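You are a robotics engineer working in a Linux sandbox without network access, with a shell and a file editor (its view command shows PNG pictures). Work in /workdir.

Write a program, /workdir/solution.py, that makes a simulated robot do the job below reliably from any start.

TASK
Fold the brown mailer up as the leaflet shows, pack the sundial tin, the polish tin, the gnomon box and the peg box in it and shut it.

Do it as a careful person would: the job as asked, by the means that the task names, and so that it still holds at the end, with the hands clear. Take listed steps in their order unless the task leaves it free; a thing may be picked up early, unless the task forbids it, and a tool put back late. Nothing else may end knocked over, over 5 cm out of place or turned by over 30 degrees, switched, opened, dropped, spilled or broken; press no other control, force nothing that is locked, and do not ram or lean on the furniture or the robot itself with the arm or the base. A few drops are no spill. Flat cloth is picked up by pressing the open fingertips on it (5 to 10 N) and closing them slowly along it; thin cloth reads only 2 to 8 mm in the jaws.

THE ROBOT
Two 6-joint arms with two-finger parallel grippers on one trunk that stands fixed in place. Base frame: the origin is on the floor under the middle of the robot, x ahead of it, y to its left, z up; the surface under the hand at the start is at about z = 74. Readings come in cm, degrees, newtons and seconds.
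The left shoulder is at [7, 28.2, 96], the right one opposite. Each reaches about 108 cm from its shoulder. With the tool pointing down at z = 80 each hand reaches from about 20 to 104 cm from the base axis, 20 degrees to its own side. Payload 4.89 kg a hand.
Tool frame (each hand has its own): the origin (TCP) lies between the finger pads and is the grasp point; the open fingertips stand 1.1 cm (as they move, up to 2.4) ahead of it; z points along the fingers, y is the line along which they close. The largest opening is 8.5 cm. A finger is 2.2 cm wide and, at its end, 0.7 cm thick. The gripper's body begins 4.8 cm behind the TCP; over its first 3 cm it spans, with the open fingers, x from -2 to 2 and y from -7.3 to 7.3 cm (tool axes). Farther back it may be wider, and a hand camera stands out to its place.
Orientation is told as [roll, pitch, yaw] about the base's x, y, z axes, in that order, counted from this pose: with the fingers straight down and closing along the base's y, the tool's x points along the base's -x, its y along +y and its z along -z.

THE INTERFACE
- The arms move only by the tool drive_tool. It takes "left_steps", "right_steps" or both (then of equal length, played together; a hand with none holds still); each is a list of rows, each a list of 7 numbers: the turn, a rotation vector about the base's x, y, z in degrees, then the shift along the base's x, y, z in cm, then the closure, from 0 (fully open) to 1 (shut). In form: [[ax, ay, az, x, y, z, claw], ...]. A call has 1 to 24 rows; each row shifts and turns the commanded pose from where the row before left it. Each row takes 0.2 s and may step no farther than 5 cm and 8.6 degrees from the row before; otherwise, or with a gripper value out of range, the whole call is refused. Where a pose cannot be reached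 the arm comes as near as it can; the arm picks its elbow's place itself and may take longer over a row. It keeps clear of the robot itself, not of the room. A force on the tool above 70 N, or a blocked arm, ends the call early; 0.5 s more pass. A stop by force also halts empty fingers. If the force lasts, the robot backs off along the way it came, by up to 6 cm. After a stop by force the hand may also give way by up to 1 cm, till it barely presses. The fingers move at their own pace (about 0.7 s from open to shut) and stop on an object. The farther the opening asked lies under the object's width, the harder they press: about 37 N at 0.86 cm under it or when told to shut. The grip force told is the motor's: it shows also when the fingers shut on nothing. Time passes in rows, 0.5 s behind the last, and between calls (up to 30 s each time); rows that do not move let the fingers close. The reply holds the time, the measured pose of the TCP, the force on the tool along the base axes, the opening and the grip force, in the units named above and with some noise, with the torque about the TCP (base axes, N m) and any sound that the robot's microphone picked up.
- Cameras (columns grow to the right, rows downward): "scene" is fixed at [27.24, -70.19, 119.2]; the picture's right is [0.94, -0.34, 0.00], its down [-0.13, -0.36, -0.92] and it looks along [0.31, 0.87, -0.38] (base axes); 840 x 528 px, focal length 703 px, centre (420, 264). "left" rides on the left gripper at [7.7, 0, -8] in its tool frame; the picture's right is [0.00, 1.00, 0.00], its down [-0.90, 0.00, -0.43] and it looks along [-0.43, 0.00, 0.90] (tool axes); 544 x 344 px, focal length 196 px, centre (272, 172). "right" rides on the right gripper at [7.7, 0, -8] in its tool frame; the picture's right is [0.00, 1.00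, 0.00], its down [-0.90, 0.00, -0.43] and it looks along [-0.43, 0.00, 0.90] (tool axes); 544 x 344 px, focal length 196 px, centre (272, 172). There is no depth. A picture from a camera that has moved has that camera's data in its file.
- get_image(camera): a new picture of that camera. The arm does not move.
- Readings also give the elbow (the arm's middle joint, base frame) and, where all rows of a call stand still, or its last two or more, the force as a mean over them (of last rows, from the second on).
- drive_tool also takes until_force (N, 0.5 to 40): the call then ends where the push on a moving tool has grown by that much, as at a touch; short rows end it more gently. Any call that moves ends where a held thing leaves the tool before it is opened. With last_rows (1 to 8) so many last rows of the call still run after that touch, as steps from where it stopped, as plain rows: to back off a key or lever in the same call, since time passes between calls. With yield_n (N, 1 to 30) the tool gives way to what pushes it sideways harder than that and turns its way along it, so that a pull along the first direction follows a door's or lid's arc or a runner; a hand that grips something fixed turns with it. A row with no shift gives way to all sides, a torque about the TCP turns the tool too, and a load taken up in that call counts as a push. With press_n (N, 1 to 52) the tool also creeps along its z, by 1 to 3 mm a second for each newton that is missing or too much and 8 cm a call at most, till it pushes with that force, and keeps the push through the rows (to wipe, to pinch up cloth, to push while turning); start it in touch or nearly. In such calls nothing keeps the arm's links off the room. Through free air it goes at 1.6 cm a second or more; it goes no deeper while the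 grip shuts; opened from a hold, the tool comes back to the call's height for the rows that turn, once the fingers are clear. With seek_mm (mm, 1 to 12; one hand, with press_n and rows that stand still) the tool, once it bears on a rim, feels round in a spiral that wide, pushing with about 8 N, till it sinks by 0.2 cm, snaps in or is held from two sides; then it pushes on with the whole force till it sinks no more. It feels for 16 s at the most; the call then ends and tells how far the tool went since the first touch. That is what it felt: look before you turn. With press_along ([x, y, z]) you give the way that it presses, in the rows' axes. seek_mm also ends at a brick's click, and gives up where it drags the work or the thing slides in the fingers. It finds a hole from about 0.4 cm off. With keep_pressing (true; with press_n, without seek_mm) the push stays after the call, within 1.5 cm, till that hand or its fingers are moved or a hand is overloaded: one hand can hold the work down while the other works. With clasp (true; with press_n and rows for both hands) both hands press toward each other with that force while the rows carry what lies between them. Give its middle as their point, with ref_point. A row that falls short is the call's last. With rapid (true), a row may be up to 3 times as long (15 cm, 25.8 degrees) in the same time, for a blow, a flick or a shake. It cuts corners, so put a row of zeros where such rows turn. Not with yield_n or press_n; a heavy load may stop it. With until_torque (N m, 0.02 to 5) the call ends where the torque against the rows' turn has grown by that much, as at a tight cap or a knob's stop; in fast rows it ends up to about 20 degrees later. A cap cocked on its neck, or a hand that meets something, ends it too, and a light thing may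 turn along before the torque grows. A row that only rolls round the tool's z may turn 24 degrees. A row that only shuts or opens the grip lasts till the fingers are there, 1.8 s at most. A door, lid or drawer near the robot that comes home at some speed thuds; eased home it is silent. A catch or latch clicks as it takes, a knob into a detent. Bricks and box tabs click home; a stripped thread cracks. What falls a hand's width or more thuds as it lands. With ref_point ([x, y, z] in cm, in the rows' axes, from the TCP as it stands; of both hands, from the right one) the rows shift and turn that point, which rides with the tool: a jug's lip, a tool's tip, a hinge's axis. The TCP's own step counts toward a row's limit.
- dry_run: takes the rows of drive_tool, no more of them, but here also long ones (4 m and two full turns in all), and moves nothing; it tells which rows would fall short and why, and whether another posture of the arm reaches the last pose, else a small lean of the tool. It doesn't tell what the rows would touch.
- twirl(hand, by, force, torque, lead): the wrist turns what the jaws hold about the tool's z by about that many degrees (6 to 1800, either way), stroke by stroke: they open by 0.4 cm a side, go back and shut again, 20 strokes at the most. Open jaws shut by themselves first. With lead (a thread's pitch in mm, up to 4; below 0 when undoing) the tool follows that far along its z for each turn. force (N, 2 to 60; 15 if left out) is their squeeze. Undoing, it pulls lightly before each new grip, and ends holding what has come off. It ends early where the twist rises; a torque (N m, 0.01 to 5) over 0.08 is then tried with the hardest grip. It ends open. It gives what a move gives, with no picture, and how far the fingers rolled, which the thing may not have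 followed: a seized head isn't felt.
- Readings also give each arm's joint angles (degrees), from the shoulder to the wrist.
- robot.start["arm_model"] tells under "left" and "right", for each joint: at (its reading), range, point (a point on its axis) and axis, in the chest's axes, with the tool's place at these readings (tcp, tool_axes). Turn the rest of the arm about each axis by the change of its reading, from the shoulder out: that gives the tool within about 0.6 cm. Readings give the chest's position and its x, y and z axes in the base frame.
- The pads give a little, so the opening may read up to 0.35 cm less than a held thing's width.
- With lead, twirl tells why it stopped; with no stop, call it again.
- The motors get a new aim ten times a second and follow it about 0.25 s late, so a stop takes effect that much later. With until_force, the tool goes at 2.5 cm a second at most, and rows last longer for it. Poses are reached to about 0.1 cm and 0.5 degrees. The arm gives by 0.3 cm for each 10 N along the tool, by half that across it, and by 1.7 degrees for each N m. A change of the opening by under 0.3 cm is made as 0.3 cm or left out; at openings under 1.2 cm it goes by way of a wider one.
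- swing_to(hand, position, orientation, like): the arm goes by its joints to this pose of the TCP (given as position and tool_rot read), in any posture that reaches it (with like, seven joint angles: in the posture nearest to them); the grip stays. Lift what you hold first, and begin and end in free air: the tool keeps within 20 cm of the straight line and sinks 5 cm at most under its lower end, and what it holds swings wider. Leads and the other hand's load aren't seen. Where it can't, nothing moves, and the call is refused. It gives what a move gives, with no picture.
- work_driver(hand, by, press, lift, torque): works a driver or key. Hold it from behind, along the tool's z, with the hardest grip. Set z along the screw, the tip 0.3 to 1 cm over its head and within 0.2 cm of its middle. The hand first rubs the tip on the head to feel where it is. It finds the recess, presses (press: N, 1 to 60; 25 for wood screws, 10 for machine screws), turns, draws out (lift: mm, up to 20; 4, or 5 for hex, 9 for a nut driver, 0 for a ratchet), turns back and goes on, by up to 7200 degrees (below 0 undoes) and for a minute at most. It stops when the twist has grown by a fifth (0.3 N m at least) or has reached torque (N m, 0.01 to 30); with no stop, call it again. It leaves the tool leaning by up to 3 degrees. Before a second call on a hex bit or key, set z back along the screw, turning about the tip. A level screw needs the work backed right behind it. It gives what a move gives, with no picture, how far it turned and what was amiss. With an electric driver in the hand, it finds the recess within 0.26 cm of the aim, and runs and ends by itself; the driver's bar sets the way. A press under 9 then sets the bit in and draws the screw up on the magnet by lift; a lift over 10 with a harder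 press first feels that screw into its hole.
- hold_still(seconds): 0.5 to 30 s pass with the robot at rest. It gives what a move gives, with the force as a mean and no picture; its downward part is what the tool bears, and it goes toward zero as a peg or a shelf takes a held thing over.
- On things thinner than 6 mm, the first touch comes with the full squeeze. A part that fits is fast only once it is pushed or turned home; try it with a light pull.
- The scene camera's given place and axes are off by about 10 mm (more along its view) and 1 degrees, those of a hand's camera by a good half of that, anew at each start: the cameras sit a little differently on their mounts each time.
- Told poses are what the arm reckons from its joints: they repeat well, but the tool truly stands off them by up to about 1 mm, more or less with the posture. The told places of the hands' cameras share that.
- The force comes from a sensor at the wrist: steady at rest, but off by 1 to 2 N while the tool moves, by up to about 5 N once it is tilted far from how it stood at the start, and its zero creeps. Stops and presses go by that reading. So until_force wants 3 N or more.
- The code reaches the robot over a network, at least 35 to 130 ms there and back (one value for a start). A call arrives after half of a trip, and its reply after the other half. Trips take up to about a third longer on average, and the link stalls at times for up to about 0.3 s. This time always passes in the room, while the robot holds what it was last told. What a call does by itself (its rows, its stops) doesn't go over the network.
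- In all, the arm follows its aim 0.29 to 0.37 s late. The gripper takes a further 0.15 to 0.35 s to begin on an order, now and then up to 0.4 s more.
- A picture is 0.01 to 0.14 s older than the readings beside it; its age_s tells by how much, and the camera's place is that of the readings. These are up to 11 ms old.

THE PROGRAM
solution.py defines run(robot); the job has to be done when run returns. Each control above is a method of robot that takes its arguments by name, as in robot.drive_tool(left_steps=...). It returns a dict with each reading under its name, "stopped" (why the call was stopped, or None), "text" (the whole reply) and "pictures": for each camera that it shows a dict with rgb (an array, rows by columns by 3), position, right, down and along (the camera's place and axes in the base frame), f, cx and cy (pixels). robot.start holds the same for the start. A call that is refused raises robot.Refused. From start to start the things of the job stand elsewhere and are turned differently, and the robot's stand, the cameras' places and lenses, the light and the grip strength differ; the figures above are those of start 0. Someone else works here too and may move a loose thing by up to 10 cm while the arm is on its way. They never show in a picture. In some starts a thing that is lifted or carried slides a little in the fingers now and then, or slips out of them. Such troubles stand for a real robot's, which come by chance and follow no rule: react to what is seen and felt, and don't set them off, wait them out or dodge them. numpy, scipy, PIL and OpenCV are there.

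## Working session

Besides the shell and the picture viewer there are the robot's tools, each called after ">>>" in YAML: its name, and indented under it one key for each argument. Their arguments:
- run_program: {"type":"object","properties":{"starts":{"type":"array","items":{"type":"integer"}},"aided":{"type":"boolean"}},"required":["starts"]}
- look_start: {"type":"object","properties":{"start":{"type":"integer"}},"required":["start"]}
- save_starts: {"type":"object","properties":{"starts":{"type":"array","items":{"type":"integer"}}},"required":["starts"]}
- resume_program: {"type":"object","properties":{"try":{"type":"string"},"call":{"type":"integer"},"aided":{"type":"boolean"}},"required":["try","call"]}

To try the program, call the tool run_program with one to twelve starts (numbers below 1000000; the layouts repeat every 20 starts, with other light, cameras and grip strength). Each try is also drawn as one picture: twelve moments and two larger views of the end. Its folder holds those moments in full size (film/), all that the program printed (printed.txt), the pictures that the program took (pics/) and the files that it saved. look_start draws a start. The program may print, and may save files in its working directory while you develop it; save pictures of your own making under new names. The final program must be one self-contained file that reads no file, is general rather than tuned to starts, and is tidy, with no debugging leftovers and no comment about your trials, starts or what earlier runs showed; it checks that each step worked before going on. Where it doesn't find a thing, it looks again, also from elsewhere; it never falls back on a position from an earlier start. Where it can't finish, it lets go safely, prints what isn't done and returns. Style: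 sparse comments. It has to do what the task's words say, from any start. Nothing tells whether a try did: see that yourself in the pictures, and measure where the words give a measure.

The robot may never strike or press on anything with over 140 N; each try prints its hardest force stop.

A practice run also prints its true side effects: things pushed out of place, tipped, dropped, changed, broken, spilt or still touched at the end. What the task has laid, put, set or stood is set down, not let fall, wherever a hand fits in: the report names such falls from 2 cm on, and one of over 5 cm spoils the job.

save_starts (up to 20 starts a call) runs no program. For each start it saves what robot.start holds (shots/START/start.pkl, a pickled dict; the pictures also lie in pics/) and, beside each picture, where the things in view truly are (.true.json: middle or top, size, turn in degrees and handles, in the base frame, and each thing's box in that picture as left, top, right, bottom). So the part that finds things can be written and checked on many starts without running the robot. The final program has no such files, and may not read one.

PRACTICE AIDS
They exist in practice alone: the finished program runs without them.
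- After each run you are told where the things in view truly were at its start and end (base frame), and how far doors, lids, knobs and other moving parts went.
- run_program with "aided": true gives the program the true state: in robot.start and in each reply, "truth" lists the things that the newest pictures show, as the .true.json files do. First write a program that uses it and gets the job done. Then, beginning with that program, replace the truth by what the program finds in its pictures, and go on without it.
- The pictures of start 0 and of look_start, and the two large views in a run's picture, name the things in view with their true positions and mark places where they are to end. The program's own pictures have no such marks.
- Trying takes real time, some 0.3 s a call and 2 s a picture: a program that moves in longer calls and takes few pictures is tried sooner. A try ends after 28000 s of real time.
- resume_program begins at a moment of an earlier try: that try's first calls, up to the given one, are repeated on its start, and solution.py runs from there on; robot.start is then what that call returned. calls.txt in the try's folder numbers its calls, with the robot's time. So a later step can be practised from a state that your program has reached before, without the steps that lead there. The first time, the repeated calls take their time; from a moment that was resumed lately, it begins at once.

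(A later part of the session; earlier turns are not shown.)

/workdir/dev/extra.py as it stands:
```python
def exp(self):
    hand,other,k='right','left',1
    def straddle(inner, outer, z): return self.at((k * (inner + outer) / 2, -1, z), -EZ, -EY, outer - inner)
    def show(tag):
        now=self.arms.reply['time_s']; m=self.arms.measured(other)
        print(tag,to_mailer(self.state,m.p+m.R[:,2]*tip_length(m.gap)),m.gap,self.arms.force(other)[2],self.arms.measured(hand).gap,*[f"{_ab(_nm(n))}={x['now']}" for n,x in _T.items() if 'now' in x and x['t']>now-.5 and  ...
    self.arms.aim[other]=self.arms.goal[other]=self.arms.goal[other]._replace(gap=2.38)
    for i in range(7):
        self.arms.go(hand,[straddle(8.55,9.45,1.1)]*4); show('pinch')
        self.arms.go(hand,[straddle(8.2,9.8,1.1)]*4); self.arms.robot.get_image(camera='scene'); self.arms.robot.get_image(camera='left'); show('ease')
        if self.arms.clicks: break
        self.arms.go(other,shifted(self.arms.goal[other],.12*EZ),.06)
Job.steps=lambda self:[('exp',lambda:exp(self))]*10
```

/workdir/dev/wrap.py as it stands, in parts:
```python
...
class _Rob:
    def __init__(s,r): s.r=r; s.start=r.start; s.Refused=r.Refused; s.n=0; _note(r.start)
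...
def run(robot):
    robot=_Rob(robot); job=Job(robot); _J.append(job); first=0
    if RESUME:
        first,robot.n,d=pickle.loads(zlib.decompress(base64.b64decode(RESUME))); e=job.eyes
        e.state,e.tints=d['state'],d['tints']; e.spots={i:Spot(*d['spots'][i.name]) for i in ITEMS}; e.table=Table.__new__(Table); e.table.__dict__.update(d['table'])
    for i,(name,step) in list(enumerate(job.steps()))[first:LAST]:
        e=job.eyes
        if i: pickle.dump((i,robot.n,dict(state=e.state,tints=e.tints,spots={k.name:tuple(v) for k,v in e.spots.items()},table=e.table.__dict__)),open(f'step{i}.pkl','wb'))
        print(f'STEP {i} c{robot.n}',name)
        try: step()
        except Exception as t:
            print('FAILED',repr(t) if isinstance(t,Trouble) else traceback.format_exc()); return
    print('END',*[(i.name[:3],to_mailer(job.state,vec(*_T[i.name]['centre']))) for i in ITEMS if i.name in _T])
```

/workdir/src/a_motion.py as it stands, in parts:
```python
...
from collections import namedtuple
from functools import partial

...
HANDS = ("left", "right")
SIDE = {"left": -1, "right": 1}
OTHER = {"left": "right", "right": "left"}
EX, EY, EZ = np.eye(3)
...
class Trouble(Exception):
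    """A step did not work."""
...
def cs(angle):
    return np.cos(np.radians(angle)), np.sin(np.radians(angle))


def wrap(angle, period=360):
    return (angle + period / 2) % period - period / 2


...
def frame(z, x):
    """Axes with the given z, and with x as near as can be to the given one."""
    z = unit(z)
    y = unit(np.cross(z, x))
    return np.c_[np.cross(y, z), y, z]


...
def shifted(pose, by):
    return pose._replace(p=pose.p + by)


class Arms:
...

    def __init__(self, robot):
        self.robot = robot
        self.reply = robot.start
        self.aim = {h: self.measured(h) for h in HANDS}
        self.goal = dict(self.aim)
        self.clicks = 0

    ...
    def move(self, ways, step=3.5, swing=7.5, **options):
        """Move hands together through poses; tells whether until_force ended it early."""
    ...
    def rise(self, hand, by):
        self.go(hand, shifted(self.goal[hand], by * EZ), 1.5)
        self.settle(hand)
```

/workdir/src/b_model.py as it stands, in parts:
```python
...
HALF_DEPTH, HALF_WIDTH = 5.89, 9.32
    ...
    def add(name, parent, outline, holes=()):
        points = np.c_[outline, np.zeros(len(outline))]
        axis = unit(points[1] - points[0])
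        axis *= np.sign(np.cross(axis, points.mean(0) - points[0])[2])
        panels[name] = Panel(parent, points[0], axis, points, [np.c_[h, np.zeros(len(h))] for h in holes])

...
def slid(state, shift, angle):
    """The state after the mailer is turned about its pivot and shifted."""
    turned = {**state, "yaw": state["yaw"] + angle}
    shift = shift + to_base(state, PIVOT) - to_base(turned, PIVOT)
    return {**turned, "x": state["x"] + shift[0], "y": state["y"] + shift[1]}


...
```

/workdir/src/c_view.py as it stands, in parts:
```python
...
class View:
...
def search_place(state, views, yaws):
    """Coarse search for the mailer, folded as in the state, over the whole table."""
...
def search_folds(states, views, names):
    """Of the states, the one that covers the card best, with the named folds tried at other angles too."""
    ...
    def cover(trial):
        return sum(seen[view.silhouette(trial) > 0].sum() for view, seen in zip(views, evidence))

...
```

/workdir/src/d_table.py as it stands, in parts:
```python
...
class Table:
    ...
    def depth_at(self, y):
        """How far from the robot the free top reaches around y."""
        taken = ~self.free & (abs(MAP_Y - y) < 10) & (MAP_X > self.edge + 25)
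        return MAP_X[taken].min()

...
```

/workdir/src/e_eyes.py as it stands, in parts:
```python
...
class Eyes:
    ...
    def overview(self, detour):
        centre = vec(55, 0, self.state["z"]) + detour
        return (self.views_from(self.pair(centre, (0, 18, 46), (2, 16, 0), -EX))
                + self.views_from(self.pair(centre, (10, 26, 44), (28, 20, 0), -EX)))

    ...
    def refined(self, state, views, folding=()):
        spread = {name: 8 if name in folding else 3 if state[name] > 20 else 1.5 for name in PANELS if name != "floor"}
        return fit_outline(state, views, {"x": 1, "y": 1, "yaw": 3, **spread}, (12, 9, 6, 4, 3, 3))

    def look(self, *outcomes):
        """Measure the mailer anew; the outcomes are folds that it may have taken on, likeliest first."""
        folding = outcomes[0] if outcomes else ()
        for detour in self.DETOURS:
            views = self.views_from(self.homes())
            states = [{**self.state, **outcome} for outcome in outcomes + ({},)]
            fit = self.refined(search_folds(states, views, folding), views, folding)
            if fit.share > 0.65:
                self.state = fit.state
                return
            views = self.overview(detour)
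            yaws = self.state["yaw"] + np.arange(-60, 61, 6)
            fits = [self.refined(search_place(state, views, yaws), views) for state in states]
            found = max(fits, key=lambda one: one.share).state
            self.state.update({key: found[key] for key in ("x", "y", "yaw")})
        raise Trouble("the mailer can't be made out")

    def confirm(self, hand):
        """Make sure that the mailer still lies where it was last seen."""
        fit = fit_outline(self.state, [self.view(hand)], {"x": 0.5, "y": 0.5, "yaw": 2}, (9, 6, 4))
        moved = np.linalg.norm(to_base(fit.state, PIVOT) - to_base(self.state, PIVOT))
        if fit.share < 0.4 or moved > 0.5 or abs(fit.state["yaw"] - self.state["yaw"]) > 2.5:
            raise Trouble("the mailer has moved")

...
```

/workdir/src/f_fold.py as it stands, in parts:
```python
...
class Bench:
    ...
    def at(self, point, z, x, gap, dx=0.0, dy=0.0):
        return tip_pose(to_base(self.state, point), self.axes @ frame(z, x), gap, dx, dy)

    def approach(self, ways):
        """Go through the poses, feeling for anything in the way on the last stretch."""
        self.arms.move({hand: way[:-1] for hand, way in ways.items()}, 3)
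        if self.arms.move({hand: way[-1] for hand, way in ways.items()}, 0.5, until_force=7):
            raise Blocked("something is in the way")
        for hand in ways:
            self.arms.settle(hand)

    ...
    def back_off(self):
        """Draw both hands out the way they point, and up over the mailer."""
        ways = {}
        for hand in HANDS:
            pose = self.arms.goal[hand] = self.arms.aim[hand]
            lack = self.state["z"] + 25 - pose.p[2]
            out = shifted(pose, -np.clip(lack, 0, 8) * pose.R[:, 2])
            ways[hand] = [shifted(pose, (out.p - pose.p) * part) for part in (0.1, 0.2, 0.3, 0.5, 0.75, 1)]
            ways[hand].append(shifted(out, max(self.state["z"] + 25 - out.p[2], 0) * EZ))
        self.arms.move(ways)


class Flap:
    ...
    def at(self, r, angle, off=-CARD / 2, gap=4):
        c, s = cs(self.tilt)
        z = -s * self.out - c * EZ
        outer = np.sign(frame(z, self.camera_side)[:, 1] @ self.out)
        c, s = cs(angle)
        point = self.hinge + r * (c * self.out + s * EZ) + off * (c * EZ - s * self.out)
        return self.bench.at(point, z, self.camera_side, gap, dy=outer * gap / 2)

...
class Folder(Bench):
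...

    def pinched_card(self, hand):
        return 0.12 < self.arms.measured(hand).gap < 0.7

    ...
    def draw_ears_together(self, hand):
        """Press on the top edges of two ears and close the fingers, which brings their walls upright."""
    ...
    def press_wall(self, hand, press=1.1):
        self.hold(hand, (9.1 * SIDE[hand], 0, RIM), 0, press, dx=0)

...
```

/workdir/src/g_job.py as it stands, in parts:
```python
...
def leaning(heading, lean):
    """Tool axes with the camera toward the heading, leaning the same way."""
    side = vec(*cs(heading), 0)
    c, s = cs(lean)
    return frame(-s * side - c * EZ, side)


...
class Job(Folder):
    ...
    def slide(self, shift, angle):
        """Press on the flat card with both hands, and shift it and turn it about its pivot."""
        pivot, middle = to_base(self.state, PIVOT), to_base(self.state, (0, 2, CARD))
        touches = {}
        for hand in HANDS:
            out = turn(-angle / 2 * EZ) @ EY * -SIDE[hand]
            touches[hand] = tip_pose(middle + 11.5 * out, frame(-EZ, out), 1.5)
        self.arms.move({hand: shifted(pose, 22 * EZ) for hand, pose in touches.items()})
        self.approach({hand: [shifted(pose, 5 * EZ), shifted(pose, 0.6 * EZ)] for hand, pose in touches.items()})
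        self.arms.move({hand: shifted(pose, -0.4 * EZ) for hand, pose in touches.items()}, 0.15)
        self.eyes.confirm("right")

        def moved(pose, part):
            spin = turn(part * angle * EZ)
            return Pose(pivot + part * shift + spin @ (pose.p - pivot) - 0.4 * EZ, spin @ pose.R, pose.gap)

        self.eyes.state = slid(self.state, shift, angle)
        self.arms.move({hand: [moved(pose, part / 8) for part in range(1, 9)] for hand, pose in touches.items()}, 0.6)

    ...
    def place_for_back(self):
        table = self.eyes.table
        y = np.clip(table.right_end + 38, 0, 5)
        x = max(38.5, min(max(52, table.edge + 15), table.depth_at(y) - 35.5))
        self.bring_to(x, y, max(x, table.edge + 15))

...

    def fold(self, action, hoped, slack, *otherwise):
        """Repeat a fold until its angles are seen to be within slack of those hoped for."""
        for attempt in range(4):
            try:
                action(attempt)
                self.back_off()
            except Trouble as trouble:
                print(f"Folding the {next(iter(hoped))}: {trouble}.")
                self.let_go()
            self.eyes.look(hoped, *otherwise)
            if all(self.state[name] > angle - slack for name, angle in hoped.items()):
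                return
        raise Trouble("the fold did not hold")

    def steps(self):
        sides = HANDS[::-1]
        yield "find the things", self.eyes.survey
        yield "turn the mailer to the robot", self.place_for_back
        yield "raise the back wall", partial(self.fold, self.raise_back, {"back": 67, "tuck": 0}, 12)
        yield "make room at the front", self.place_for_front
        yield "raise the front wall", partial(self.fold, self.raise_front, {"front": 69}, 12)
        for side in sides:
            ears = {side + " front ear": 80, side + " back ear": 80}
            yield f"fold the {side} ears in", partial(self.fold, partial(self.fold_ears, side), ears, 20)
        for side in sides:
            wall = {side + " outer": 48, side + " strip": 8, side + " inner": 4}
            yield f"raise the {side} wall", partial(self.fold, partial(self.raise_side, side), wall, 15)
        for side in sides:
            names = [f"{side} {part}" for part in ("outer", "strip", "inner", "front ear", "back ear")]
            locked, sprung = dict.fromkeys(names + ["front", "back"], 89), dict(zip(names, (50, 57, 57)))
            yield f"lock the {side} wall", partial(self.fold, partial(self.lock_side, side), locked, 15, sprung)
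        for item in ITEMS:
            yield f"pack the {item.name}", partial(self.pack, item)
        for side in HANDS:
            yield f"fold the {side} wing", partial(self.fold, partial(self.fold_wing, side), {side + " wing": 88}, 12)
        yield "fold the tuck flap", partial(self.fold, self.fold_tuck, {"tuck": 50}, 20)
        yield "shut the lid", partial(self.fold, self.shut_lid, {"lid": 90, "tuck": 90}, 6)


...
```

```bash
cd /workdir && rm dev/extra.py && cat > ed.py <<'E'
def sub(f,*pairs):
    p='/workdir/src/'+[x for x in __import__('os').listdir('/workdir/src') if x.startswith(f+'_')][0] if len(f)==1 else f
    s=open(p).read()
    for a,b in zip(pairs[::2],pairs[1::2]):
        if '...@' in a:
            x,y=a.split('...@'); assert s.count(x)==1,(x,s.count(x)); i=s.index(x); j=s.index(y,i+len(x)) if y else len(s); s=s[:i]+b+s[j:]
        else:
            assert s.count(a)==1,(a,s.count(a)); s=s.replace(a,b)
    open(p,'w').write(s)
E
python3 - <<'E'
from ed import sub
sub('c','''    state = max(states, key=cover)...@

def first_state''','''    def tuned(state):
        for name in names:
            angles = [state[name] + by for by in range(-96, 97, 6) if -20 <= state[name] + by <= 105]
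            best = max(angles, key=lambda angle: cover({**state, name: angle}) - 2 * abs(angle - state[name]))
            state = {**state, name: best}
        return state

    return max(enumerate(map(tuned, states)), key=lambda ranked: cover(ranked[1]) - 60 * ranked[0])[1]
''')
sub('e','''            fit = self.refined(search_folds(states, views, folding), views, folding)...@        raise Trouble("the mailer can't''','''            fit = self.refined(search_folds(states, views, folding), views, folding)
            if fit.share < 0.7:
                fit = self.sought(states, views)
            if fit.share >= 0.7:
                self.state = fit.state
                return
            found = self.sought(states, self.overview(detour)).state
            self.state.update({key: found[key] for key in ("x", "y", "yaw")})
''','''    def look(self''','''    def sought(self, states, views):
        yaws = self.state["yaw"] + np.arange(-48, 49, 6)
        return max((self.refined(search_place(state, views, yaws), views) for state in states), key=lambda fit: fit.share)

    def look(self''')
sub('f','''        self.approach({hand: [pose(66, 7)...@        self.arms.go(hand, pose(90, -0.8)''','''        start = np.clip((self.state["front"] + self.state["back"]) / 2, 62, 84)
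        self.approach({hand: [pose(start, 7), pose(start, 0.8)]})
        self.arms.go(hand, pose(start, -0.35), 0.15)
        self.arms.go(hand, [pose(angle, -0.35) for angle in np.arange(90, start, -3)[::-1] for _ in range(3)])
''','''    def lock_side(self...@    def fold_wing''','''    def straddle(self, hand, inner, outer, z):
        """Fingertips at that height on both sides of a side wall."""
        return self.at((SIDE[hand] * (inner + outer) / 2, -1, z), -EZ, -EY, outer - inner)

    def roll_over(self, hand):
        """Stand the outer wall up and roll the inner wall over the ears."""
        straddle, go = partial(self.straddle, hand), partial(self.arms.go, hand)

        def under(angle, dx=0, dz=0):
            c, s = cs(angle)
            inner = HALF_WIDTH + 12 * c + 1.4 + dx
            return straddle(inner, inner + 5.5, 12 * s - 1.7 + dz)

        def over(angle):
            c, s = cs(angle)
            outer = np.interp(angle, [20, 50], [10, 9.55])
            return straddle(8.64 - 3.3 * c - 0.15 * s, outer, 5.97 - 3.3 * s + 0.15 * c)

        if self.state[hand + " strip"] + self.state[hand + " inner"] < 60:
            self.approach({hand: [under(30, 1, 11), under(30, 1)]})
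            go([under(angle) for angle in range(33, 91, 3)])
            go([straddle(9, 14.5, 8.5), straddle(5.6, 11.1, 6.9)], 0.5)
        else:
            self.approach({hand: [straddle(6.3, 14.8, 11), straddle(6.3, 14.8, 3.8)]})
            go([straddle(1.3, 9.8, 3.8), straddle(1.3, 9.8, 5.4)], 0.4)
            go([straddle(inner, 10, 5.4) for inner in np.linspace(2, 5.4, 8)])
        go(straddle(5.4, 10.9, 5.2), 0.3)
        for angle in (20, 35, 50, 62):
            go([over(angle)] * 2, 0.3)
        go([straddle(6, 9.6, 2.8)] * 3 + [straddle(6, 9.6, 1.2)], 0.3)
        for inner in (7, 7.5, 8, 8.4):
            go([straddle(inner, 9.5, 1.1)] * 3)

    def lock_side(self, hand, attempt):
        """The tabs drop into the floor only while the front and back walls are just short of upright."""
        other = OTHER[hand]
        straddle, go = partial(self.straddle, hand), partial(self.arms.go, hand)
        if self.locked:
            self.press_wall(other)
            self.eyes.confirm(hand)
        else:
            self.draw_ears_together(other)
        held, rolled = self.arms.goal[other], self.state[hand + " outer"] > 80
        for ease in (0.45, 0.3, 0.7):
            if rolled:
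                self.approach({hand: [straddle(6.8, 11, 9), straddle(6.8, 11, 1.1)]})
            else:
                self.roll_over(hand)
            rolled = True
            if not self.locked:
                self.arms.go(other, shifted(held, ease * EZ), 0.1)
            for inner, outer in ((8, 10), (8.55, 9.45), (8.2, 9.8), (8.55, 9.45), (8.2, 9.8), (7, 10.5)):
                go([straddle(inner, outer, 1.1)] * 4)
            self.arms.rise(hand, 8)
            self.press_wall(hand, 1.1 + 0.15 * attempt)
            if self.arms.clicks >= 2 * len(self.locked) + 2:
                self.locked.add(hand)
                return
            self.arms.rise(hand, 4)
        raise Trouble("the tabs did not click in")

''','''    def pinched_card(''','''    def __init__(self, robot):
        super().__init__(robot)
        self.locked = set()

    def pinched_card(''','''        ways = {}
        for hand in HANDS:
            pose = self.arms.goal[hand] = self.arms.aim[hand]...@

class Flap''','''        for nearer in (0, 3, 6):
            ways = {}
            for hand in HANDS:
                pose = self.arms.goal[hand] = self.arms.aim[hand]
                lack = max(self.state["z"] + 25 - pose.p[2], 0)
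                out = -min(lack, 8) * pose.R[:, 2] - nearer * EX * (pose.p[0] > 60)
                ways[hand] = [shifted(pose, part * out) for part in (0.1, 0.2, 0.3, 0.5, 0.75, 1)]
                ways[hand].append(shifted(pose, out * (1, 1, 0) + lack * EZ))
            with suppress(Blocked):
                self.arms.move(ways)
                return
''')
sub('a','from functools','from contextlib import suppress\nfrom functools')
sub('g','frame(-EZ, out), 1.5)','leaning(180 - angle / 2, 0), 1.5)',
'slid(self.state, shift, angle)\n        self.arms.move','slid(self.state, 0.9 * shift, 0.9 * angle)\n        self.arms.move',
'''        y = np.clip(table.right_end + 38, 0, 5)
        x = max(38.5, min(max(52, table.edge + 15), table.depth_at(y) - 35.5))
''','''        y = np.clip(table.right_end + 38, 0 if table.edge < 45 else -4, 5)
        x = max(38.5, table.edge + 7, min(52.5, table.depth_at(y) - 35.5))
''','''            self.eyes.look(hoped, *otherwise)
            if all(self.state[name] > angle - slack for name, angle in hoped.items()):''','''            self.eyes.look(hoped, *otherwise)
            if proof() and all(self.state[name] > angle - slack for name, angle in hoped.items()):''',
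'slack, *otherwise):','slack, *otherwise, proof=lambda: True):',
'locked, 15, sprung)','locked, 15, sprung,\n                                                   proof=partial(self.locked.__contains__, side))')
sub('dev/wrap.py',"e.table.__dict__.update(d['table'])","e.table.__dict__.update(d['table']); job.locked.update(h for h in HANDS if e.state[h+' outer']>80); job.arms.clicks=2*len(job.locked)")
E
./B
```

```text
(no output)
```

>>> run_program:
  starts: [2,9,12,13,17,4]
  aided: true

```text
start 2: the program ran to its end; ended at 1059 s after 463 calls; force stops 0; side effects: none; picture: runs/041_start2/film.png
truly, at the start (base frame, cm): brown mailer middle [49.6, -10.6, 74.1], turned 138.0 degrees; sundial tin middle [47.3, -37.7, 74.9], turned -23.0 degrees; brown mailer inside top [49.4, -10.9, 74.3], turned 138.0 degrees; polish tin middle [68.7, -30.2, 74.9], turned 42.0 degrees; gnomon box middle [67.2, 25.1, 74.8], turned 120.0 degrees; peg box middle [43.2, 19.0, 74.8], turned 115.0 degrees; brown mailer left inner wall middle [63.6, -23.0, 74.1], turned to 0.0 degrees (shut 90.0, open 0.0); brown mailer left back ear middle [52.5, -24.8, 74.1], turned to 0.0 degrees (shut 90.0, open 0.0); brown mailer left wall top middle [61.2, -20.9, 74.1], turned to 0.0 degrees (shut 90.0, open 0.0); brown mailer left lid wing middle [45.7, -30.6, 74.1], turned to 0.0 degrees (shut 90.0, open 0.0); brown mailer left outer wall middle [58.8, -18.8, 74.1], turned to -0.0 degrees (shut 90.0, open 0.0); brown mailer right front ear middle [46.7, 3.6, 74.1], turned to -0.0 degrees (shut 90.0, open 0.0); brown mailer left front ear middle [64.1, -11.8, 74.1], turned to -0.0 degrees (shut 90.0, open 0.0); brown mailer front wall middle [55.5, -4.1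, 74.1], turned to 0.0 degrees (shut 90.0, open 0.0); brown mailer back wall middle [43.8, -17.2, 74.1], turned to -0.0 degrees (shut 90.0, open 0.0); brown mailer lid middle [38.0, -23.6, 74.1], turned to -0.0 degrees (shut 90.0, open 0.0)
truly, at the end (base frame, cm): brown mailer middle [48.6, 0.1, 74.1], turned -88.0 degrees; sundial tin middle [49.4, -40.4, 74.9], turned -24.0 degrees; brown mailer inside top [49.0, 0.1, 74.3], turned -88.0 degrees; polish tin middle [68.7, -30.2, 74.9], turned 42.0 degrees; gnomon box middle [67.2, 29.6, 74.8], turned -180.0 degrees; peg box middle [38.6, 29.0, 74.8], turned -180.0 degrees; brown mailer left inner wall middle [48.2, 15.4, 81.2], turned to 8.9 degrees (shut 90.0, open 0.0); brown mailer left lid wing middle [58.3, 10.7, 85.1], turned to -1.5 degrees (shut 90.0, open 0.0); brown mailer right lid wing middle [58.8, -10.0, 85.1], turned to -0.4 degrees (shut 90.0, open 0.0); brown mailer right inner wall middle [48.9, -10.6, 80.1], turned to 68.1 degrees (shut 90.0, open 0.0); brown mailer left wall top middle [48.2, 13.7, 78.6], turned to 2.4 degrees (shut 90.0, open 0.0); brown mailer right wall top middle [49.0, -13.2, 78.7], turned to 44.3 degrees (shut 90.0, open 0.0); brown mailer right front ear middle [44.5, -9.5, 77.6], turned to 79.7 degrees (shut 90.0, open 0.0); brown mailer tuck flap middle [61.2, 0.4, 92.8], turned to 4.2 degrees (shut 90.0, open 0.0); brown mailer left front ear middle [44.0, 9.4, 77.6], turned to 81.0 degrees (shut 90.0, open 0.0); brown mailer left outer wall middle [48.3, 11.4, 76.3], turned to 46.0 degrees (shut 90.0, open 0.0)
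truly, parts that move: brown mailer left inner wall turns from 90 (shut) to 0 (open) degrees: 0 at the start, 0 to 24.9 on the way, 8.9 at the end; brown mailer left back ear turns from 90 (shut) to 0 (open) degrees: 0 at the start, 0 to 144.1 on the way, 83.7 at the end; brown mailer left wall top turns from 90 (shut) to 0 (open) degrees: 0 at the start, 0 to 15.1 on the way, 2.4 at the end; brown mailer left lid wing turns from 90 (shut) to 0 (open) degrees: 0 at the start, -4.2 to 0.2 on the way, -1.5 at the end; brown mailer left outer wall turns from 90 (shut) to 0 (open) degrees: -0 at the start, -0 to 87.8 on the way, 46 at the end; brown mailer right front ear turns from 90 (shut) to 0 (open) degrees: -0 at the start, -0 to 137.4 on the way, 79.7 at the end; brown mailer left front ear turns from 90 (shut) to 0 (open) degrees: -0 at the start, -0 to 139.4 on the way, 81 at the end; brown mailer front wall turns from 90 (shut) to 0 (open) degrees: 0 at the start, 0 to 119.8 on the way, 91.3 at the end

start 9: the program ran to its end; ended at 1026 s after 463 calls; force stops 0; side effects: none; picture: runs/041_start9/film.png
truly, at the start (base frame, cm): brown mailer middle [43.9, -4.1, 74.1], turned -57.0 degrees; sundial tin middle [55.0, -26.5, 74.9], turned 105.0 degrees; brown mailer inside top [44.2, -3.9, 74.3], turned -57.0 degrees; polish tin middle [33.9, -24.0, 74.9], turned -24.0 degrees; gnomon box middle [69.6, 26.8, 74.8], turned -68.0 degrees; peg box middle [47.1, 28.6, 74.8], turned -80.0 degrees; brown mailer right inner wall middle [54.1, -19.7, 74.1], turned to 0.0 degrees (shut 90.0, open 0.0); brown mailer right wall top middle [52.4, -17.1, 74.1], turned to 0.0 degrees (shut 90.0, open 0.0); brown mailer tuck flap middle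 [65.3, 10.0, 74.1], turned to -0.0 degrees (shut 90.0, open 0.0); brown mailer left lid wing middle [52.8, 14.2, 74.1], turned to 0.0 degrees (shut 90.0, open 0.0); brown mailer right outer wall middle [50.6, -14.4, 74.1], turned to -0.0 degrees (shut 90.0, open 0.0); brown mailer right back ear middle [57.5, -9.0, 74.1], turned to 0.0 degrees (shut 90.0, open 0.0); brown mailer lid middle [58.4, 5.5, 74.1], turned to -0.0 degrees (shut 90.0, open 0.0); leaflet middle [86.9, -2.7, 87.3], turned -91.0 degrees; brown mailer right front ear middle [43.0, -18.6, 74.1], turned to -0.0 degrees (shut 90.0, open 0.0); brown mailer right lid wing middle [64.2, -3.1, 74.1], turned to 0.0 degrees (shut 90.0, open 0.0)
truly, at the end (base frame, cm): brown mailer middle [43.9, 0.7, 74.1], turned -90.0 degrees; sundial tin middle [57.3, -29.6, 74.9], turned 106.0 degrees; brown mailer inside top [44.3, 0.7, 74.3], turned -90.0 degrees; polish tin middle [33.9, -27.6, 74.9], turned -24.0 degrees; gnomon box middle [71.1, 28.1, 74.8], turned 0.0 degrees; peg box middle [52.1, 28.7, 74.8], turned 1.0 degrees; brown mailer left lid wing middle [50.2, 11.1, 85.8], turned to -1.4 degrees (shut 90.0, open 0.0); brown mailer right lid wing middle [50.4, -9.6, 85.8], turned to -0.6 degrees (shut 90.0, open 0.0); brown mailer left inner wall middle [43.8, 16.3, 81.0], turned to 8.2 degrees (shut 90.0, open 0.0); brown mailer tuck flap middle [50.5, 0.7, 94.0], turned to 4.7 degrees (shut 90.0, open 0.0); brown mailer right wall top middle [44.0, -8.3, 79.9], turned to 91.9 degrees (shut 90.0, open 0.0); brown mailer left wall top middle [43.8, 14.4, 78.4], turned to 2.9 degrees (shut 90.0, open 0.0); brown mailer lid middle [50.3, 0.7, 85.7], turned to -1.5 degrees (shut 90.0, open 0.0);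 brown mailer left front ear middle [40.6, 9.8, 76.9], turned to 87.3 degrees (shut 90.0, open 0.0); brown mailer right outer wall middle [44.0, -8.7, 77.1], turned to 89.5 degrees (shut 90.0, open 0.0); brown mailer right inner wall middle [44.0, -8.0, 77.1], turned to 87.4 degrees (shut 90.0, open 0.0)
truly, parts that move: brown mailer right inner wall turns from 90 (shut) to 0 (open) degrees: 0 at the start, 0 to 109.1 on the way, 87.4 at the end; brown mailer right wall top turns from 90 (shut) to 0 (open) degrees: 0 at the start, 0 to 99.3 on the way, 91.9 at the end; brown mailer tuck flap turns from 90 (shut) to 0 (open) degrees: -0 at the start, -38.1 to 89.4 on the way, 4.7 at the end; brown mailer left lid wing turns from 90 (shut) to 0 (open) degrees: 0 at the start, -1.9 to 0.2 on the way, -1.4 at the end; brown mailer right outer wall turns from 90 (shut) to 0 (open) degrees: -0 at the start, -0 to 90.5 on the way, 89.5 at the end; brown mailer right back ear turns from 90 (shut) to 0 (open) degrees: 0 at the start, 0 to 142.8 on the way, 90 at the end; brown mailer lid turns from 90 (shut) to 0 (open) degrees: -0 at the start, -3.6 to 7.2 on the way, -1.5 at the end; brown mailer right front ear turns from 90 (shut) to 0 (open) degrees: -0 at the start, -0 to 138.1 on the way, 89.5 at the end

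start 12: the program ran to its end; ended at 1032 s after 461 calls; force stops 0; side effects: none; picture: runs/041_start12/film.png
truly, at the start (base frame, cm): brown mailer middle [66.8, -7.7, 74.1], turned 80.0 degrees; sundial tin middle [63.9, -36.5, 74.9], turned -78.0 degrees; brown mailer inside top [66.4, -7.6, 74.3], turned 80.0 degrees; polish tin middle [79.8, -31.7, 74.9], turned 149.0 degrees; gnomon box middle [53.3, 16.5, 74.8], turned 95.0 degrees; peg box middle [65.8, 30.3, 74.8], turned 179.0 degrees; brown mailer left inner wall middle [63.5, -26.0, 74.1], turned to 0.0 degrees (shut 90.0, open 0.0); brown mailer left back ear middle [56.2, -17.6, 74.1], turned to 0.0 degrees (shut 90.0, open 0.0); brown mailer left wall top middle [64.1, -22.9, 74.1], turned to 0.0 degrees (shut 90.0, open 0.0); brown mailer left outer wall middle [64.7, -19.7, 74.1], turned to -0.0 degrees (shut 90.0, open 0.0); brown mailer left lid wing middle [47.7, -14.7, 74.1], turned to 0.0 degrees (shut 90.0, open 0.0); brown mailer right lid wing middle [51.3, 5.6, 74.1], turned to 0.0 degrees (shut 90.0, open 0.0); brown mailer right back ear middle [60.3, 5.3, 74.1], turned to 0.0 degrees (shut 90.0, open 0.0); brown mailer left front ear middle [73.3, -20.6, 74.1], turned to -0.0 degrees (shut 90.0, open 0.0); brown mailer right inner wall middle [70.1, 10.7, 74.1], turned to 0.0 degrees (shut 90.0, open 0.0); brown mailer right wall top middle [69.5, 7.6, 74.1], turned to 0.0 degrees (shut 90.0, open 0.0)
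truly, at the end (base frame, cm): brown mailer middle [63.9, -3.7, 74.1], turned -88.0 degrees; sundial tin middle [63.9, -36.5, 74.9], turned -78.0 degrees; brown mailer inside top [64.3, -3.7, 74.3], turned -88.0 degrees; polish tin middle [79.8, -31.7, 74.9], turned 149.0 degrees; gnomon box middle [54.4, 31.5, 74.8], turned -180.0 degrees; peg box middle [65.8, 30.3, 74.8], turned 179.0 degrees; brown mailer left lid wing middle [70.0, 6.8, 85.8], turned to -1.4 degrees (shut 90.0, open 0.0); brown mailer right lid wing middle [70.7, -13.8, 85.8], turned to -0.5 degrees (shut 90.0, open 0.0); brown mailer left inner wall middle [63.4, 11.8, 81.1], turned to 8.9 degrees (shut 90.0, open 0.0); brown mailer tuck flap middle [70.6, -3.5, 93.9], turned to 4.1 degrees (shut 90.0, open 0.0); brown mailer right wall top middle [64.2, -12.7, 79.9], turned to 91.3 degrees (shut 90.0, open 0.0); brown mailer left wall top middle [63.5, 10.0, 78.5], turned to 1.2 degrees (shut 90.0, open 0.0); brown mailer lid middle [70.3, -3.5, 85.7], turned to -1.5 degrees (shut 90.0, open 0.0); brown mailer left front ear middle [60.4, 5.3, 76.9], turned to 87.4 degrees (shut 90.0, open 0.0); brown mailer right outer wall middle [64.2, -13.1, 77.1], turned to 89.5 degrees (shut 90.0, open 0.0); brown mailer right inner wall middle [64.2, -12.4, 77.1], turned to 88.0 degrees (shut 90.0, open 0.0)
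truly, parts that move: brown mailer left inner wall turns from 90 (shut) to 0 (open) degrees: 0 at the start, 0 to 24.6 on the way, 8.9 at the end; brown mailer left back ear turns from 90 (shut) to 0 (open) degrees: 0 at the start, 0 to 142.6 on the way, 84.7 at the end; brown mailer left wall top turns from 90 (shut) to 0 (open) degrees: 0 at the start, 0 to 14.9 on the way, 1.2 at the end; brown mailer left outer wall turns from 90 (shut) to 0 (open) degrees: -0 at the start, -0 to 88.1 on the way, 44.9 at the end; brown mailer left lid wing turns from 90 (shut) to 0 (open) degrees: 0 at the start, -1.7 to 0.1 on the way, -1.4 at the end; brown mailer right lid wing turns from 90 (shut) to 0 (open) degrees: 0 at the start, -0.5 to 0.1 on the way, -0.5 at the end; brown mailer right back ear turns from 90 (shut) to 0 (open) degrees: 0 at the start, 0 to 144.7 on the way, 89.5 at the end; brown mailer left front ear turns from 90 (shut) to 0 (open) degrees: -0 at the start, -0 to 140.5 on the way, 87.4 at the end

start 13: the program ran to its end; ended at 875 s after 398 calls; force stops 0; side effects: none; picture: runs/041_start13/film.png
truly, at the start (base frame, cm): brown mailer middle [59.0, -1.6, 74.1], turned 44.0 degrees; sundial tin middle [54.8, -31.8, 74.9], turned 163.0 degrees; brown mailer inside top [58.7, -1.3, 74.3], turned 44.0 degrees; polish tin middle [86.0, -17.8, 74.9], turned 125.0 degrees; gnomon box middle [70.5, 26.4, 74.8], turned 74.0 degrees; peg box middle [50.1, 30.9, 74.8], turned -12.0 degrees; brown mailer right lid wing middle [54.1, 18.2, 74.1], turned to 0.0 degrees (shut 90.0, open 0.0); brown mailer right back ear middle [61.2, 12.7, 74.1], turned to 0.0 degrees (shut 90.0, open 0.0); brown mailer left front ear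 middle [56.7, -15.9, 74.1], turned to -0.0 degrees (shut 90.0, open 0.0); brown mailer lid middle [46.8, 10.9, 74.1], turned to -0.0 degrees (shut 90.0, open 0.0); brown mailer front wall middle [65.1, -7.9, 74.1], turned to 0.0 degrees (shut 90.0, open 0.0); brown mailer tuck flap middle [41.0, 16.9, 74.1], turned to -0.0 degrees (shut 90.0, open 0.0); brown mailer back wall middle [52.8, 4.8, 74.1], turned to -0.0 degrees (shut 90.0, open 0.0); brown mailer right wall top middle [70.1, 9.2, 74.1], turned to 0.0 degrees (shut 90.0, open 0.0); brown mailer right outer wall middle [67.8, 7.0, 74.1], turned to -0.0 degrees (shut 90.0, open 0.0); brown mailer right inner wall middle [72.4, 11.5, 74.1], turned to 0.0 degrees (shut 90.0, open 0.0)
truly, at the end (base frame, cm): brown mailer middle [58.9, 0.3, 74.1], turned -90.0 degrees; sundial tin middle [55.3, -34.3, 74.9], turned 163.0 degrees; brown mailer inside top [59.3, 0.3, 74.3], turned -90.0 degrees; polish tin middle [86.0, -17.8, 74.9], turned 125.0 degrees; gnomon box middle [70.7, 29.5, 74.8], turned 0.0 degrees; peg box middle [50.6, 34.6, 74.8], turned 0.0 degrees; brown mailer left lid wing middle [65.4, 10.6, 85.8], turned to -1.4 degrees (shut 90.0, open 0.0); brown mailer right lid wing middle [65.3, -10.1, 85.8], turned to -0.3 degrees (shut 90.0, open 0.0); brown mailer left inner wall middle [58.9, 15.7, 81.2], turned to 7.5 degrees (shut 90.0, open 0.0); brown mailer tuck flap middle [65.6, 0.3, 93.9], turned to 4.9 degrees (shut 90.0, open 0.0); brown mailer right wall top middle [58.8, -8.7, 80.0], turned to 89.7 degrees (shut 90.0, open 0.0); brown mailer left wall top middle [58.9, 13.9, 78.6], turned to 3.5 degrees (shut 90.0, open 0.0); brown mailer lid middle [65.3, 0.3, 85.7], turned to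 -1.5 degrees (shut 90.0, open 0.0); brown mailer left front ear middle [55.7, 9.4, 76.9], turned to 87.6 degrees (shut 90.0, open 0.0); brown mailer right front ear middle [55.6, -8.7, 76.9], turned to 89.5 degrees (shut 90.0, open 0.0); brown mailer right outer wall middle [58.8, -9.1, 77.1], turned to 89.5 degrees (shut 90.0, open 0.0)
truly, parts that move: brown mailer right lid wing turns from 90 (shut) to 0 (open) degrees: 0 at the start, -0.3 to 0.1 on the way, -0.3 at the end; brown mailer right back ear turns from 90 (shut) to 0 (open) degrees: 0 at the start, 0 to 144.3 on the way, 89.9 at the end; brown mailer left front ear turns from 90 (shut) to 0 (open) degrees: -0 at the start, -0 to 139.2 on the way, 87.6 at the end; brown mailer lid turns from 90 (shut) to 0 (open) degrees: -0 at the start, -3.7 to 7.7 on the way, -1.5 at the end; brown mailer front wall turns from 90 (shut) to 0 (open) degrees: 0 at the start, 0 to 118.8 on the way, 91.3 at the end; brown mailer tuck flap turns from 90 (shut) to 0 (open) degrees: -0 at the start, -39.5 to 89.7 on the way, 4.9 at the end; brown mailer back wall turns from 90 (shut) to 0 (open) degrees: -0 at the start, -0 to 124.8 on the way, 88.2 at the end; brown mailer right wall top turns from 90 (shut) to 0 (open) degrees: 0 at the start, 0 to 98.8 on the way, 89.7 at the end

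start 17: the program ran to its end; ended at 1069 s after 472 calls; force stops 0; side effects: none; picture: runs/041_start17/film.png
truly, at the start (base frame, cm): brown mailer middle [53.3, 12.0, 74.1], turned 178.0 degrees; sundial tin middle [49.2, -30.3, 74.9], turned -132.0 degrees; brown mailer inside top [53.3, 11.6, 74.3], turned 178.0 degrees; polish tin middle [39.3, -23.3, 74.9], turned 60.0 degrees; gnomon box middle [40.3, 31.9, 74.8], turned 59.0 degrees; peg box middle [48.8, 32.6, 74.8], turned 106.0 degrees; brown mailer tuck flap middle [52.5, -13.7, 74.1], turned to -0.0 degrees (shut 90.0, open 0.0); brown mailer lid middle [52.8, -5.5, 74.1], turned to -0.0 degrees (shut 90.0, open 0.0); brown mailer left lid wing middle [63.1, -5.9, 74.1], turned to 0.0 degrees (shut 90.0, open 0.0); brown mailer right lid wing middle [42.4, -5.3, 74.1], turned to 0.0 degrees (shut 90.0, open 0.0); brown mailer back wall middle [53.0, 3.2, 74.1], turned to -0.0 degrees (shut 90.0, open 0.0); brown mailer left back ear middle [64.6, 3.0, 74.1], turned to 0.0 degrees (shut 90.0, open 0.0); brown mailer right back ear middle [41.4, 3.7, 74.1], turned to 0.0 degrees (shut 90.0, open 0.0); brown mailer left front ear middle [65.2, 20.3, 74.1], turned to -0.0 degrees (shut 90.0, open 0.0); brown mailer left outer wall middle [65.5, 11.6, 74.1], turned to -0.0 degrees (shut 90.0, open 0.0); brown mailer left wall top middle [68.8, 11.5, 74.1], turned to 0.0 degrees (shut 90.0, open 0.0)
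truly, at the end (base frame, cm): brown mailer middle [49.2, 1.0, 74.1], turned -90.0 degrees; sundial tin middle [49.6, -34.0, 74.9], turned -132.0 degrees; brown mailer inside top [49.6, 1.0, 74.3], turned -90.0 degrees; polish tin middle [40.0, -27.7, 74.9], turned 60.0 degrees; gnomon box middle [40.3, 31.9, 74.8], turned 59.0 degrees; peg box middle [51.3, 34.9, 74.8], turned 180.0 degrees; brown mailer right lid wing middle [55.6, -9.3, 85.8], turned to -0.8 degrees (shut 90.0, open 0.0); brown mailer left lid wing middle [55.7, 11.3, 85.8], turned to -1.4 degrees (shut 90.0, open 0.0); brown mailer left inner wall middle [49.2, 16.5, 81.1], turned to 4.5 degrees (shut 90.0, open 0.0); brown mailer tuck flap middle [55.8, 1.0, 93.9], turned to 4.8 degrees (shut 90.0, open 0.0); brown mailer right wall top middle [49.1, -8.0, 79.9], turned to 92.3 degrees (shut 90.0, open 0.0); brown mailer left wall top middle [49.2, 14.7, 78.5], turned to 7.4 degrees (shut 90.0, open 0.0); brown mailer lid middle [55.6, 1.0, 85.7], turned to -1.5 degrees (shut 90.0, open 0.0); brown mailer left front ear middle [46.0, 10.1, 76.9], turned to 87.5 degrees (shut 90.0, open 0.0); brown mailer right outer wall middle [49.1, -8.3, 77.1], turned to 89.5 degrees (shut 90.0, open 0.0); brown mailer right inner wall middle [49.1, -7.6, 77.1], turned to 87.0 degrees (shut 90.0, open 0.0)
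truly, parts that move: brown mailer tuck flap turns from 90 (shut) to 0 (open) degrees: -0 at the start, -37.7 to 89.4 on the way, 4.8 at the end; brown mailer lid turns from 90 (shut) to 0 (open) degrees: -0 at the start, -3.9 to 7.2 on the way, -1.5 at the end; brown mailer left lid wing turns from 90 (shut) to 0 (open) degrees: 0 at the start, -1.9 to 0.2 on the way, -1.4 at the end; brown mailer right lid wing turns from 90 (shut) to 0 (open) degrees: 0 at the start, -0.9 to 0.1 on the way, -0.8 at the end; brown mailer back wall turns from 90 (shut) to 0 (open) degrees: -0 at the start, -0 to 125.4 on the way, 88.5 at the end; brown mailer left back ear turns from 90 (shut) to 0 (open) degrees: 0 at the start, 0 to 142.9 on the way, 84.5 at the end; brown mailer right back ear turns from 90 (shut) to 0 (open) degrees: 0 at the start, 0 to 145.5 on the way, 89.5 at the end; brown mailer left front ear turns from 90 (shut) to 0 (open) degrees: -0 at the start, -0 to 139.8 on the way, 87.5 at the end

start 4: the program ran to its end; ended at 1576 s after 743 calls; force stops 0; side effects: none; picture: runs/041_start4/film.png
truly, at the start (base frame, cm): brown mailer middle [56.8, -15.2, 74.1], turned -118.0 degrees; sundial tin middle [57.0, -45.0, 74.9], turned -146.0 degrees; brown mailer inside top [57.2, -15.4, 74.3], turned -118.0 degrees; polish tin middle [75.1, -44.2, 74.9], turned 167.0 degrees; gnomon box middle [69.1, 25.1, 74.8], turned 166.0 degrees; peg box middle [49.3, 11.4, 74.8], turned -51.0 degrees; brown mailer right lid wing middle [67.5, -32.6, 74.1], turned to 0.0 degrees (shut 90.0, open 0.0); brown mailer right back ear middle [59.0, -29.5, 74.1], turned to 0.0 degrees (shut 90.0, open 0.0); brown mailer left inner wall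 middle [65.6, 1.3, 74.1], turned to 0.0 degrees (shut 90.0, open 0.0); brown mailer right inner wall middle [48.1, -31.7, 74.1], turned to 0.0 degrees (shut 90.0, open 0.0); brown mailer right wall top middle [49.6, -28.9, 74.1], turned to 0.0 degrees (shut 90.0, open 0.0); brown mailer left wall top middle [64.1, -1.5, 74.1], turned to 0.0 degrees (shut 90.0, open 0.0); brown mailer right outer wall middle [51.1, -26.0, 74.1], turned to -0.0 degrees (shut 90.0, open 0.0); brown mailer left front ear middle [54.6, -0.9, 74.1], turned to -0.0 degrees (shut 90.0, open 0.0); brown mailer left outer wall middle [62.6, -4.4, 74.1], turned to -0.0 degrees (shut 90.0, open 0.0); brown mailer lid middle [72.2, -23.4, 74.1], turned to -0.0 degrees (shut 90.0, open 0.0)
truly, at the end (base frame, cm): brown mailer left wall top middle [60.2, 8.8, 79.9], turned to 93.4 degrees (shut 90.0, open 0.0); brown mailer right wall top middle [61.7, -9.2, 79.9], turned to 90.8 degrees (shut 90.0, open 0.0); brown mailer right lid wing middle [61.6, -8.4, 77.6], turned to 88.9 degrees (shut 90.0, open 0.0); brown mailer left lid wing middle [60.2, 8.0, 77.6], turned to 88.9 degrees (shut 90.0, open 0.0); brown mailer left outer wall middle [60.1, 9.2, 77.1], turned to 89.5 degrees (shut 90.0, open 0.0); brown mailer right outer wall middle [61.8, -9.5, 77.1], turned to 89.5 degrees (shut 90.0, open 0.0); brown mailer right inner wall middle [61.7, -8.8, 77.1], turned to 88.5 degrees (shut 90.0, open 0.0); brown mailer left inner wall middle [60.2, 8.4, 77.1], turned to 85.9 degrees (shut 90.0, open 0.0); brown mailer lid middle [61.0, -0.2, 79.8], turned to 90.5 degrees (shut 90.0, open 0.0); brown mailer tuck flap middle [55.3, -0.6, 77.0], turned to 89.1 degrees (shut 90.0, open 0.0);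 brown mailer front wall middle [55.0, -0.7, 77.0], turned to 89.1 degrees (shut 90.0, open 0.0)
truly, parts that move: brown mailer right lid wing turns from 90 (shut) to 0 (open) degrees: 0 at the start, -1.5 to 152.9 on the way, 88.9 at the end; brown mailer right back ear turns from 90 (shut) to 0 (open) degrees: 0 at the start, 0 to 141.5 on the way, 89.5 at the end; brown mailer left inner wall turns from 90 (shut) to 0 (open) degrees: 0 at the start, 0 to 99.4 on the way, 85.9 at the end; brown mailer right inner wall turns from 90 (shut) to 0 (open) degrees: 0 at the start, 0 to 110.6 on the way, 88.5 at the end; brown mailer right wall top turns from 90 (shut) to 0 (open) degrees: 0 at the start, 0 to 99.4 on the way, 90.8 at the end; brown mailer left wall top turns from 90 (shut) to 0 (open) degrees: 0 at the start, 0 to 99.5 on the way, 93.4 at the end; brown mailer right outer wall turns from 90 (shut) to 0 (open) degrees: -0 at the start, -0 to 90.4 on the way, 89.5 at the end; brown mailer left front ear turns from 90 (shut) to 0 (open) degrees: -0 at the start, -0 to 140.3 on the way, 89.5 at the end
```

```bash
cd /workdir; for s in 2 9 13; do ./G 041_start$s | sed -n '1p;/STEP 9/,$p' | cut -c1-130; done; ./G 041_start4 | sed -n '1p;/STEP 9/,$p' | sed -E 's/ [lr][fb]e[0-9/]+//g' | cut -c1-150; ./G | grep -v -e look -e STEP -e ' set ' -e heard | cut -d' ' -f2- | sort | uniq -c | cut -c1-100
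```

```text
== 041_start2
710 STEP 9 c310 lock the right wall
794 Folding the right outer: something is in the way.
799 look c349 [0.9] (48.4,0.6,-88.7) err(0.10,-0.11,0.3) front70 back69 tuck-1/4 ls8/2 li6/9 rbe86 ro46 rs38/44 ri59/65
881 Folding the right outer: something is in the way.
887 look c387 [0.91] (48.5,0.4,-88.6) err(0.08,-0.09,0.4) tuck-1/4 ls7/2 li5/9 rs45/44 ri63/66
968 Folding the right outer: something is in the way.
974 look c425 [0.92] (48.6,0.2,-88.5) err(0.07,-0.11,0.5) tuck-1/4 ls7/2 li5/9 rbe90 rs51/44 ri58/67
1053 Folding the right outer: something is in the way.
1058 look c463 [0.91] (48.7,-0.1,-88.2) err(0.11,-0.16,-0.2) tuck-1/4 ls7/2 li4/9 rs52/44 ri60/68
1058 FAILED Trouble(the fold did not hold)
== 041_start9
630 STEP 9 c275 lock the right wall
693 c301 lock_side |l[-8.99 0.02 4.76] F[-1 0 9] g2.31 |r[9.01 -1.04 1.17] F[0 -1 0] g1.12 heard: click, click
712 look c312 [0.86] (43.5,0.4,-88.1) err(-0.07,-0.09,-0.1) front91 back87 lfe82/87 ls8/3 li3/8 rfe86/90 ro93/90 rs55/90 ri57/89
812 Folding the right outer: the tabs did not click in.
817 look c362 [0.83, 0.89] (43.7,0.5,-89.0) err(-0.11,-0.05,-0.0) front94 lfe82/88 ls8/3 li3/8 rbe83 rs54/91 ri57/89
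918 Folding the right outer: the tabs did not click in.
922 look c413 [0.84, 0.9] (43.8,0.6,-89.3) err(-0.01,0.02,-0.3) front98 lfe82/87 lo44 ls7/3 li3/8 rfe91/90 rs54/92 ri56/88
1021 Folding the right outer: the tabs did not click in.
1026 look c463 [0.84, 0.89] (43.9,0.7,-89.6) err(-0.02,-0.04,0.4) front94 lid2/-2 lfe82/87 ls7/3 li3/8 rfe88/90 ro93/90 rs54/92 ri
1026 FAILED Trouble(the fold did not hold)
== 041_start13
666 STEP 9 c297 lock the right wall
727 c322 lock_side |r[9.05 -0.99 1.23] F[0 0 0] g0.96 G2 heard: click, click
747 look c333 [0.91] (58.6,0.1,-88.4) err(0.05,0.08,-0.4) front93 back85 lid2/-2 lfe82/87 ls7/4 li3/8 rfe86/90 rbe82/90 ro91/90 rs
847 Folding the right outer: the tabs did not click in.
851 look c384 [0.93, 0.93] (58.6,0.1,-88.8) err(0.04,0.02,0.2) front90 lid2/-2 lfe82/87 ls7/4 li3/8 rfe85/90 rs55/90 ri57/90
858 Folding the right outer: the holding hand met nothing.
863 look c391 [0.9] (58.8,0.3,-89.4) err(0.07,0.07,-0.4) lid2/-2 lfe82/87 ls7/4 li3/8 rfe84/90 rs54/90
870 Folding the right outer: the holding hand met nothing.
874 look c398 [0.88] (58.9,0.4,-90.3) err(0.03,0.05,-0.3) lid2/-2 lfe82/88 ls7/4 li3/8 rfe84/90 rs54/90
874 FAILED Trouble(the fold did not hold)
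== 041_start4
571 STEP 9 c253 lock the right wall
658 Folding the right outer: something is in the way.
665 look c293 [0.92] (58.4,0.5,-88.9) err(0.00,-0.08,0.1) front72 back69 lo43/47 ls9/1 li6/9 rs57/56 ri58/57
736 c324 hold |r[9.06 0.05 6.07] F[-1 -6 30] g4.16 G7 heard: click, click
740 look c329 [0.86] (58.7,0.3,-88.5) err(-0.02,-0.06,-0.5) front90 back87 lo41/45 ls8/1 li6/9 ro91/90 rs55/90 ri57/90
835 Folding the right outer: the tabs did not click in.
840 look c379 [0.85, 0.87] (59.1,0.4,-90.7) err(0.04,-0.03,0.3) lid2/-2 lo39 ls8/1 li5/9 rs90/90 ri89/90
840 STEP 10 c379 lock the left wall
882 c398 roll_over |l[-9. -1.16 1.2] F[3 1 -1] g1.12 heard: click, click
907 look c413 [0.79, 0.87] (59.7,0.3,-90.3) err(0.01,-0.02,-0.3) front87 lid2/-2 lo91/90 ls54/91 li57/88
1007 Folding the left outer: the tabs did not click in.
1012 look c465 [0.81, 0.9] (60.0,0.1,-89.3) err(0.02,-0.01,-0.3) front94 lid3/-2 ls54/94 li57/85
1107 Folding the left outer: the tabs did not click in.
1112 look c516 [0.85, 0.88] (60.3,-0.0,-88.3) err(-0.06,-0.01,-0.3) lid3/-2 ls54/92 li57/88
1211 Folding the left outer: the tabs did not click in.
1216 look c568 [0.85, 0.91] (60.7,-0.2,-87.5) err(-0.03,-0.06,-0.5) front97 lid4/-2 ls90/93 li89/86
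1216 STEP 11 c568 pack the sundial tin
1237 Packing the sundial tin: the sundial tin slipped out.
1277 set sundial tin [63.37 -2.54 74.32] [64.2, -2.6, 75.2]
1292 look c610 [0.92] (60.9,-0.4,-86.2) err(-0.00,0.02,-0.2) front97/90 lid4/-1 ls90/93
1292 STEP 12 c610 pack the polish tin
1323 set polish tin [58.9 -3.51 74.32] [58.7, -3.7, 75.2]
1338 look c635 [0.92] (60.8,-0.5,-85.9) err(-0.10,-0.00,0.1) front98/90 lid4/-1 ls90/93
1338 STEP 13 c635 pack the gnomon box
1367 set gnomon box [61.26 2.84 74.32] [61.0, 2.4, 75.1]
1383 look c659 [0.9] (60.8,-0.2,-85.9) err(-0.07,-0.03,0.1) front98/90 lid5/-1 li89/86
1383 STEP 14 c659 pack the peg box
1411 set peg box [60.01 -0.04 74.32] [59.9, 0.0, 75.1]
1417 look c677 [0.91] (60.8,-0.2,-85.8) err(-0.08,-0.01,0.2) front97/90 back85/89 lid5/-1 li89/86
1417 STEP 15 c677 fold the left wing
1449 look c692 [0.88, 0.86] (60.7,-0.2,-84.4) err(-0.01,-0.07,0.6) front91 lid4/-2 lw80/87 rs93/91
1449 STEP 16 c692 fold the right wing
1483 look c707 [0.8, 0.88] (60.6,-0.2,-85.0) err(-0.12,-0.07,-0.0) lid3/-1 tuck0/3 lw81/87 li89/86 rw80/86 rs94/91
1483 STEP 17 c707 fold the tuck flap
1517 look c723 [0.83, 0.89] (60.7,-0.2,-85.0) err(-0.03,-0.06,-0.0) back88 tuck49/49 lw83/87 li89/86 rw81/86 rs95/91 ri92
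1517 STEP 18 c723 shut the lid
1576 look c743 [0.85, 0.93] (60.9,-0.2,-85.3) err(-0.14,-0.00,-0.3) lid85/90 tuck90/89 lw83/89 li89/86 rw81/89 rs95/91
1576 END (sun, ([4.77, 3.15, 1.18])) (pol, ([5.43, -2.22, 1.18])) (gno, ([-4.99, 0.35, 1.08])) (peg, ([-0.28, -0.94, 1.08]))
      1 041_start12
      1 041_start13
      1 041_start17
      1 041_start2
      1 041_start4
      1 041_start9
      1 END (sun, ([4.77, 3.15, 1.18])) (pol, ([5.43, -2.22, 1.18])) (gno, ([-4.99, 0.35, 1.08])) (p
      5 FAILED Trouble(the fold did not hold)
      3 Folding the left outer: the tabs did not click in.
      5 Folding the right outer: something is in the way.
      2 Folding the right outer: the holding hand met nothing.
     11 Folding the right outer: the tabs did not click in.
      1 Packing the sundial tin: the sundial tin slipped out.
      1 Putting the gnomon box aside: the fingers missed the gnomon box.
      1 Sliding the mailer: the mailer has moved.
      1 z73.98 edge 48.0 right -46.0 depth 95.2
      1 z74.01 edge 32.8 right -46.0 depth 82.4
      1 z74.02 edge 43.2 right -50.8 depth 89.2
      1 z74.03 edge 28.0 right -40.8 depth 77.6
      1 z74.06 edge 33.2 right -40.8 depth 82.4
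      1 z74.11 edge 43.2 right -40.8 depth 92.4
```

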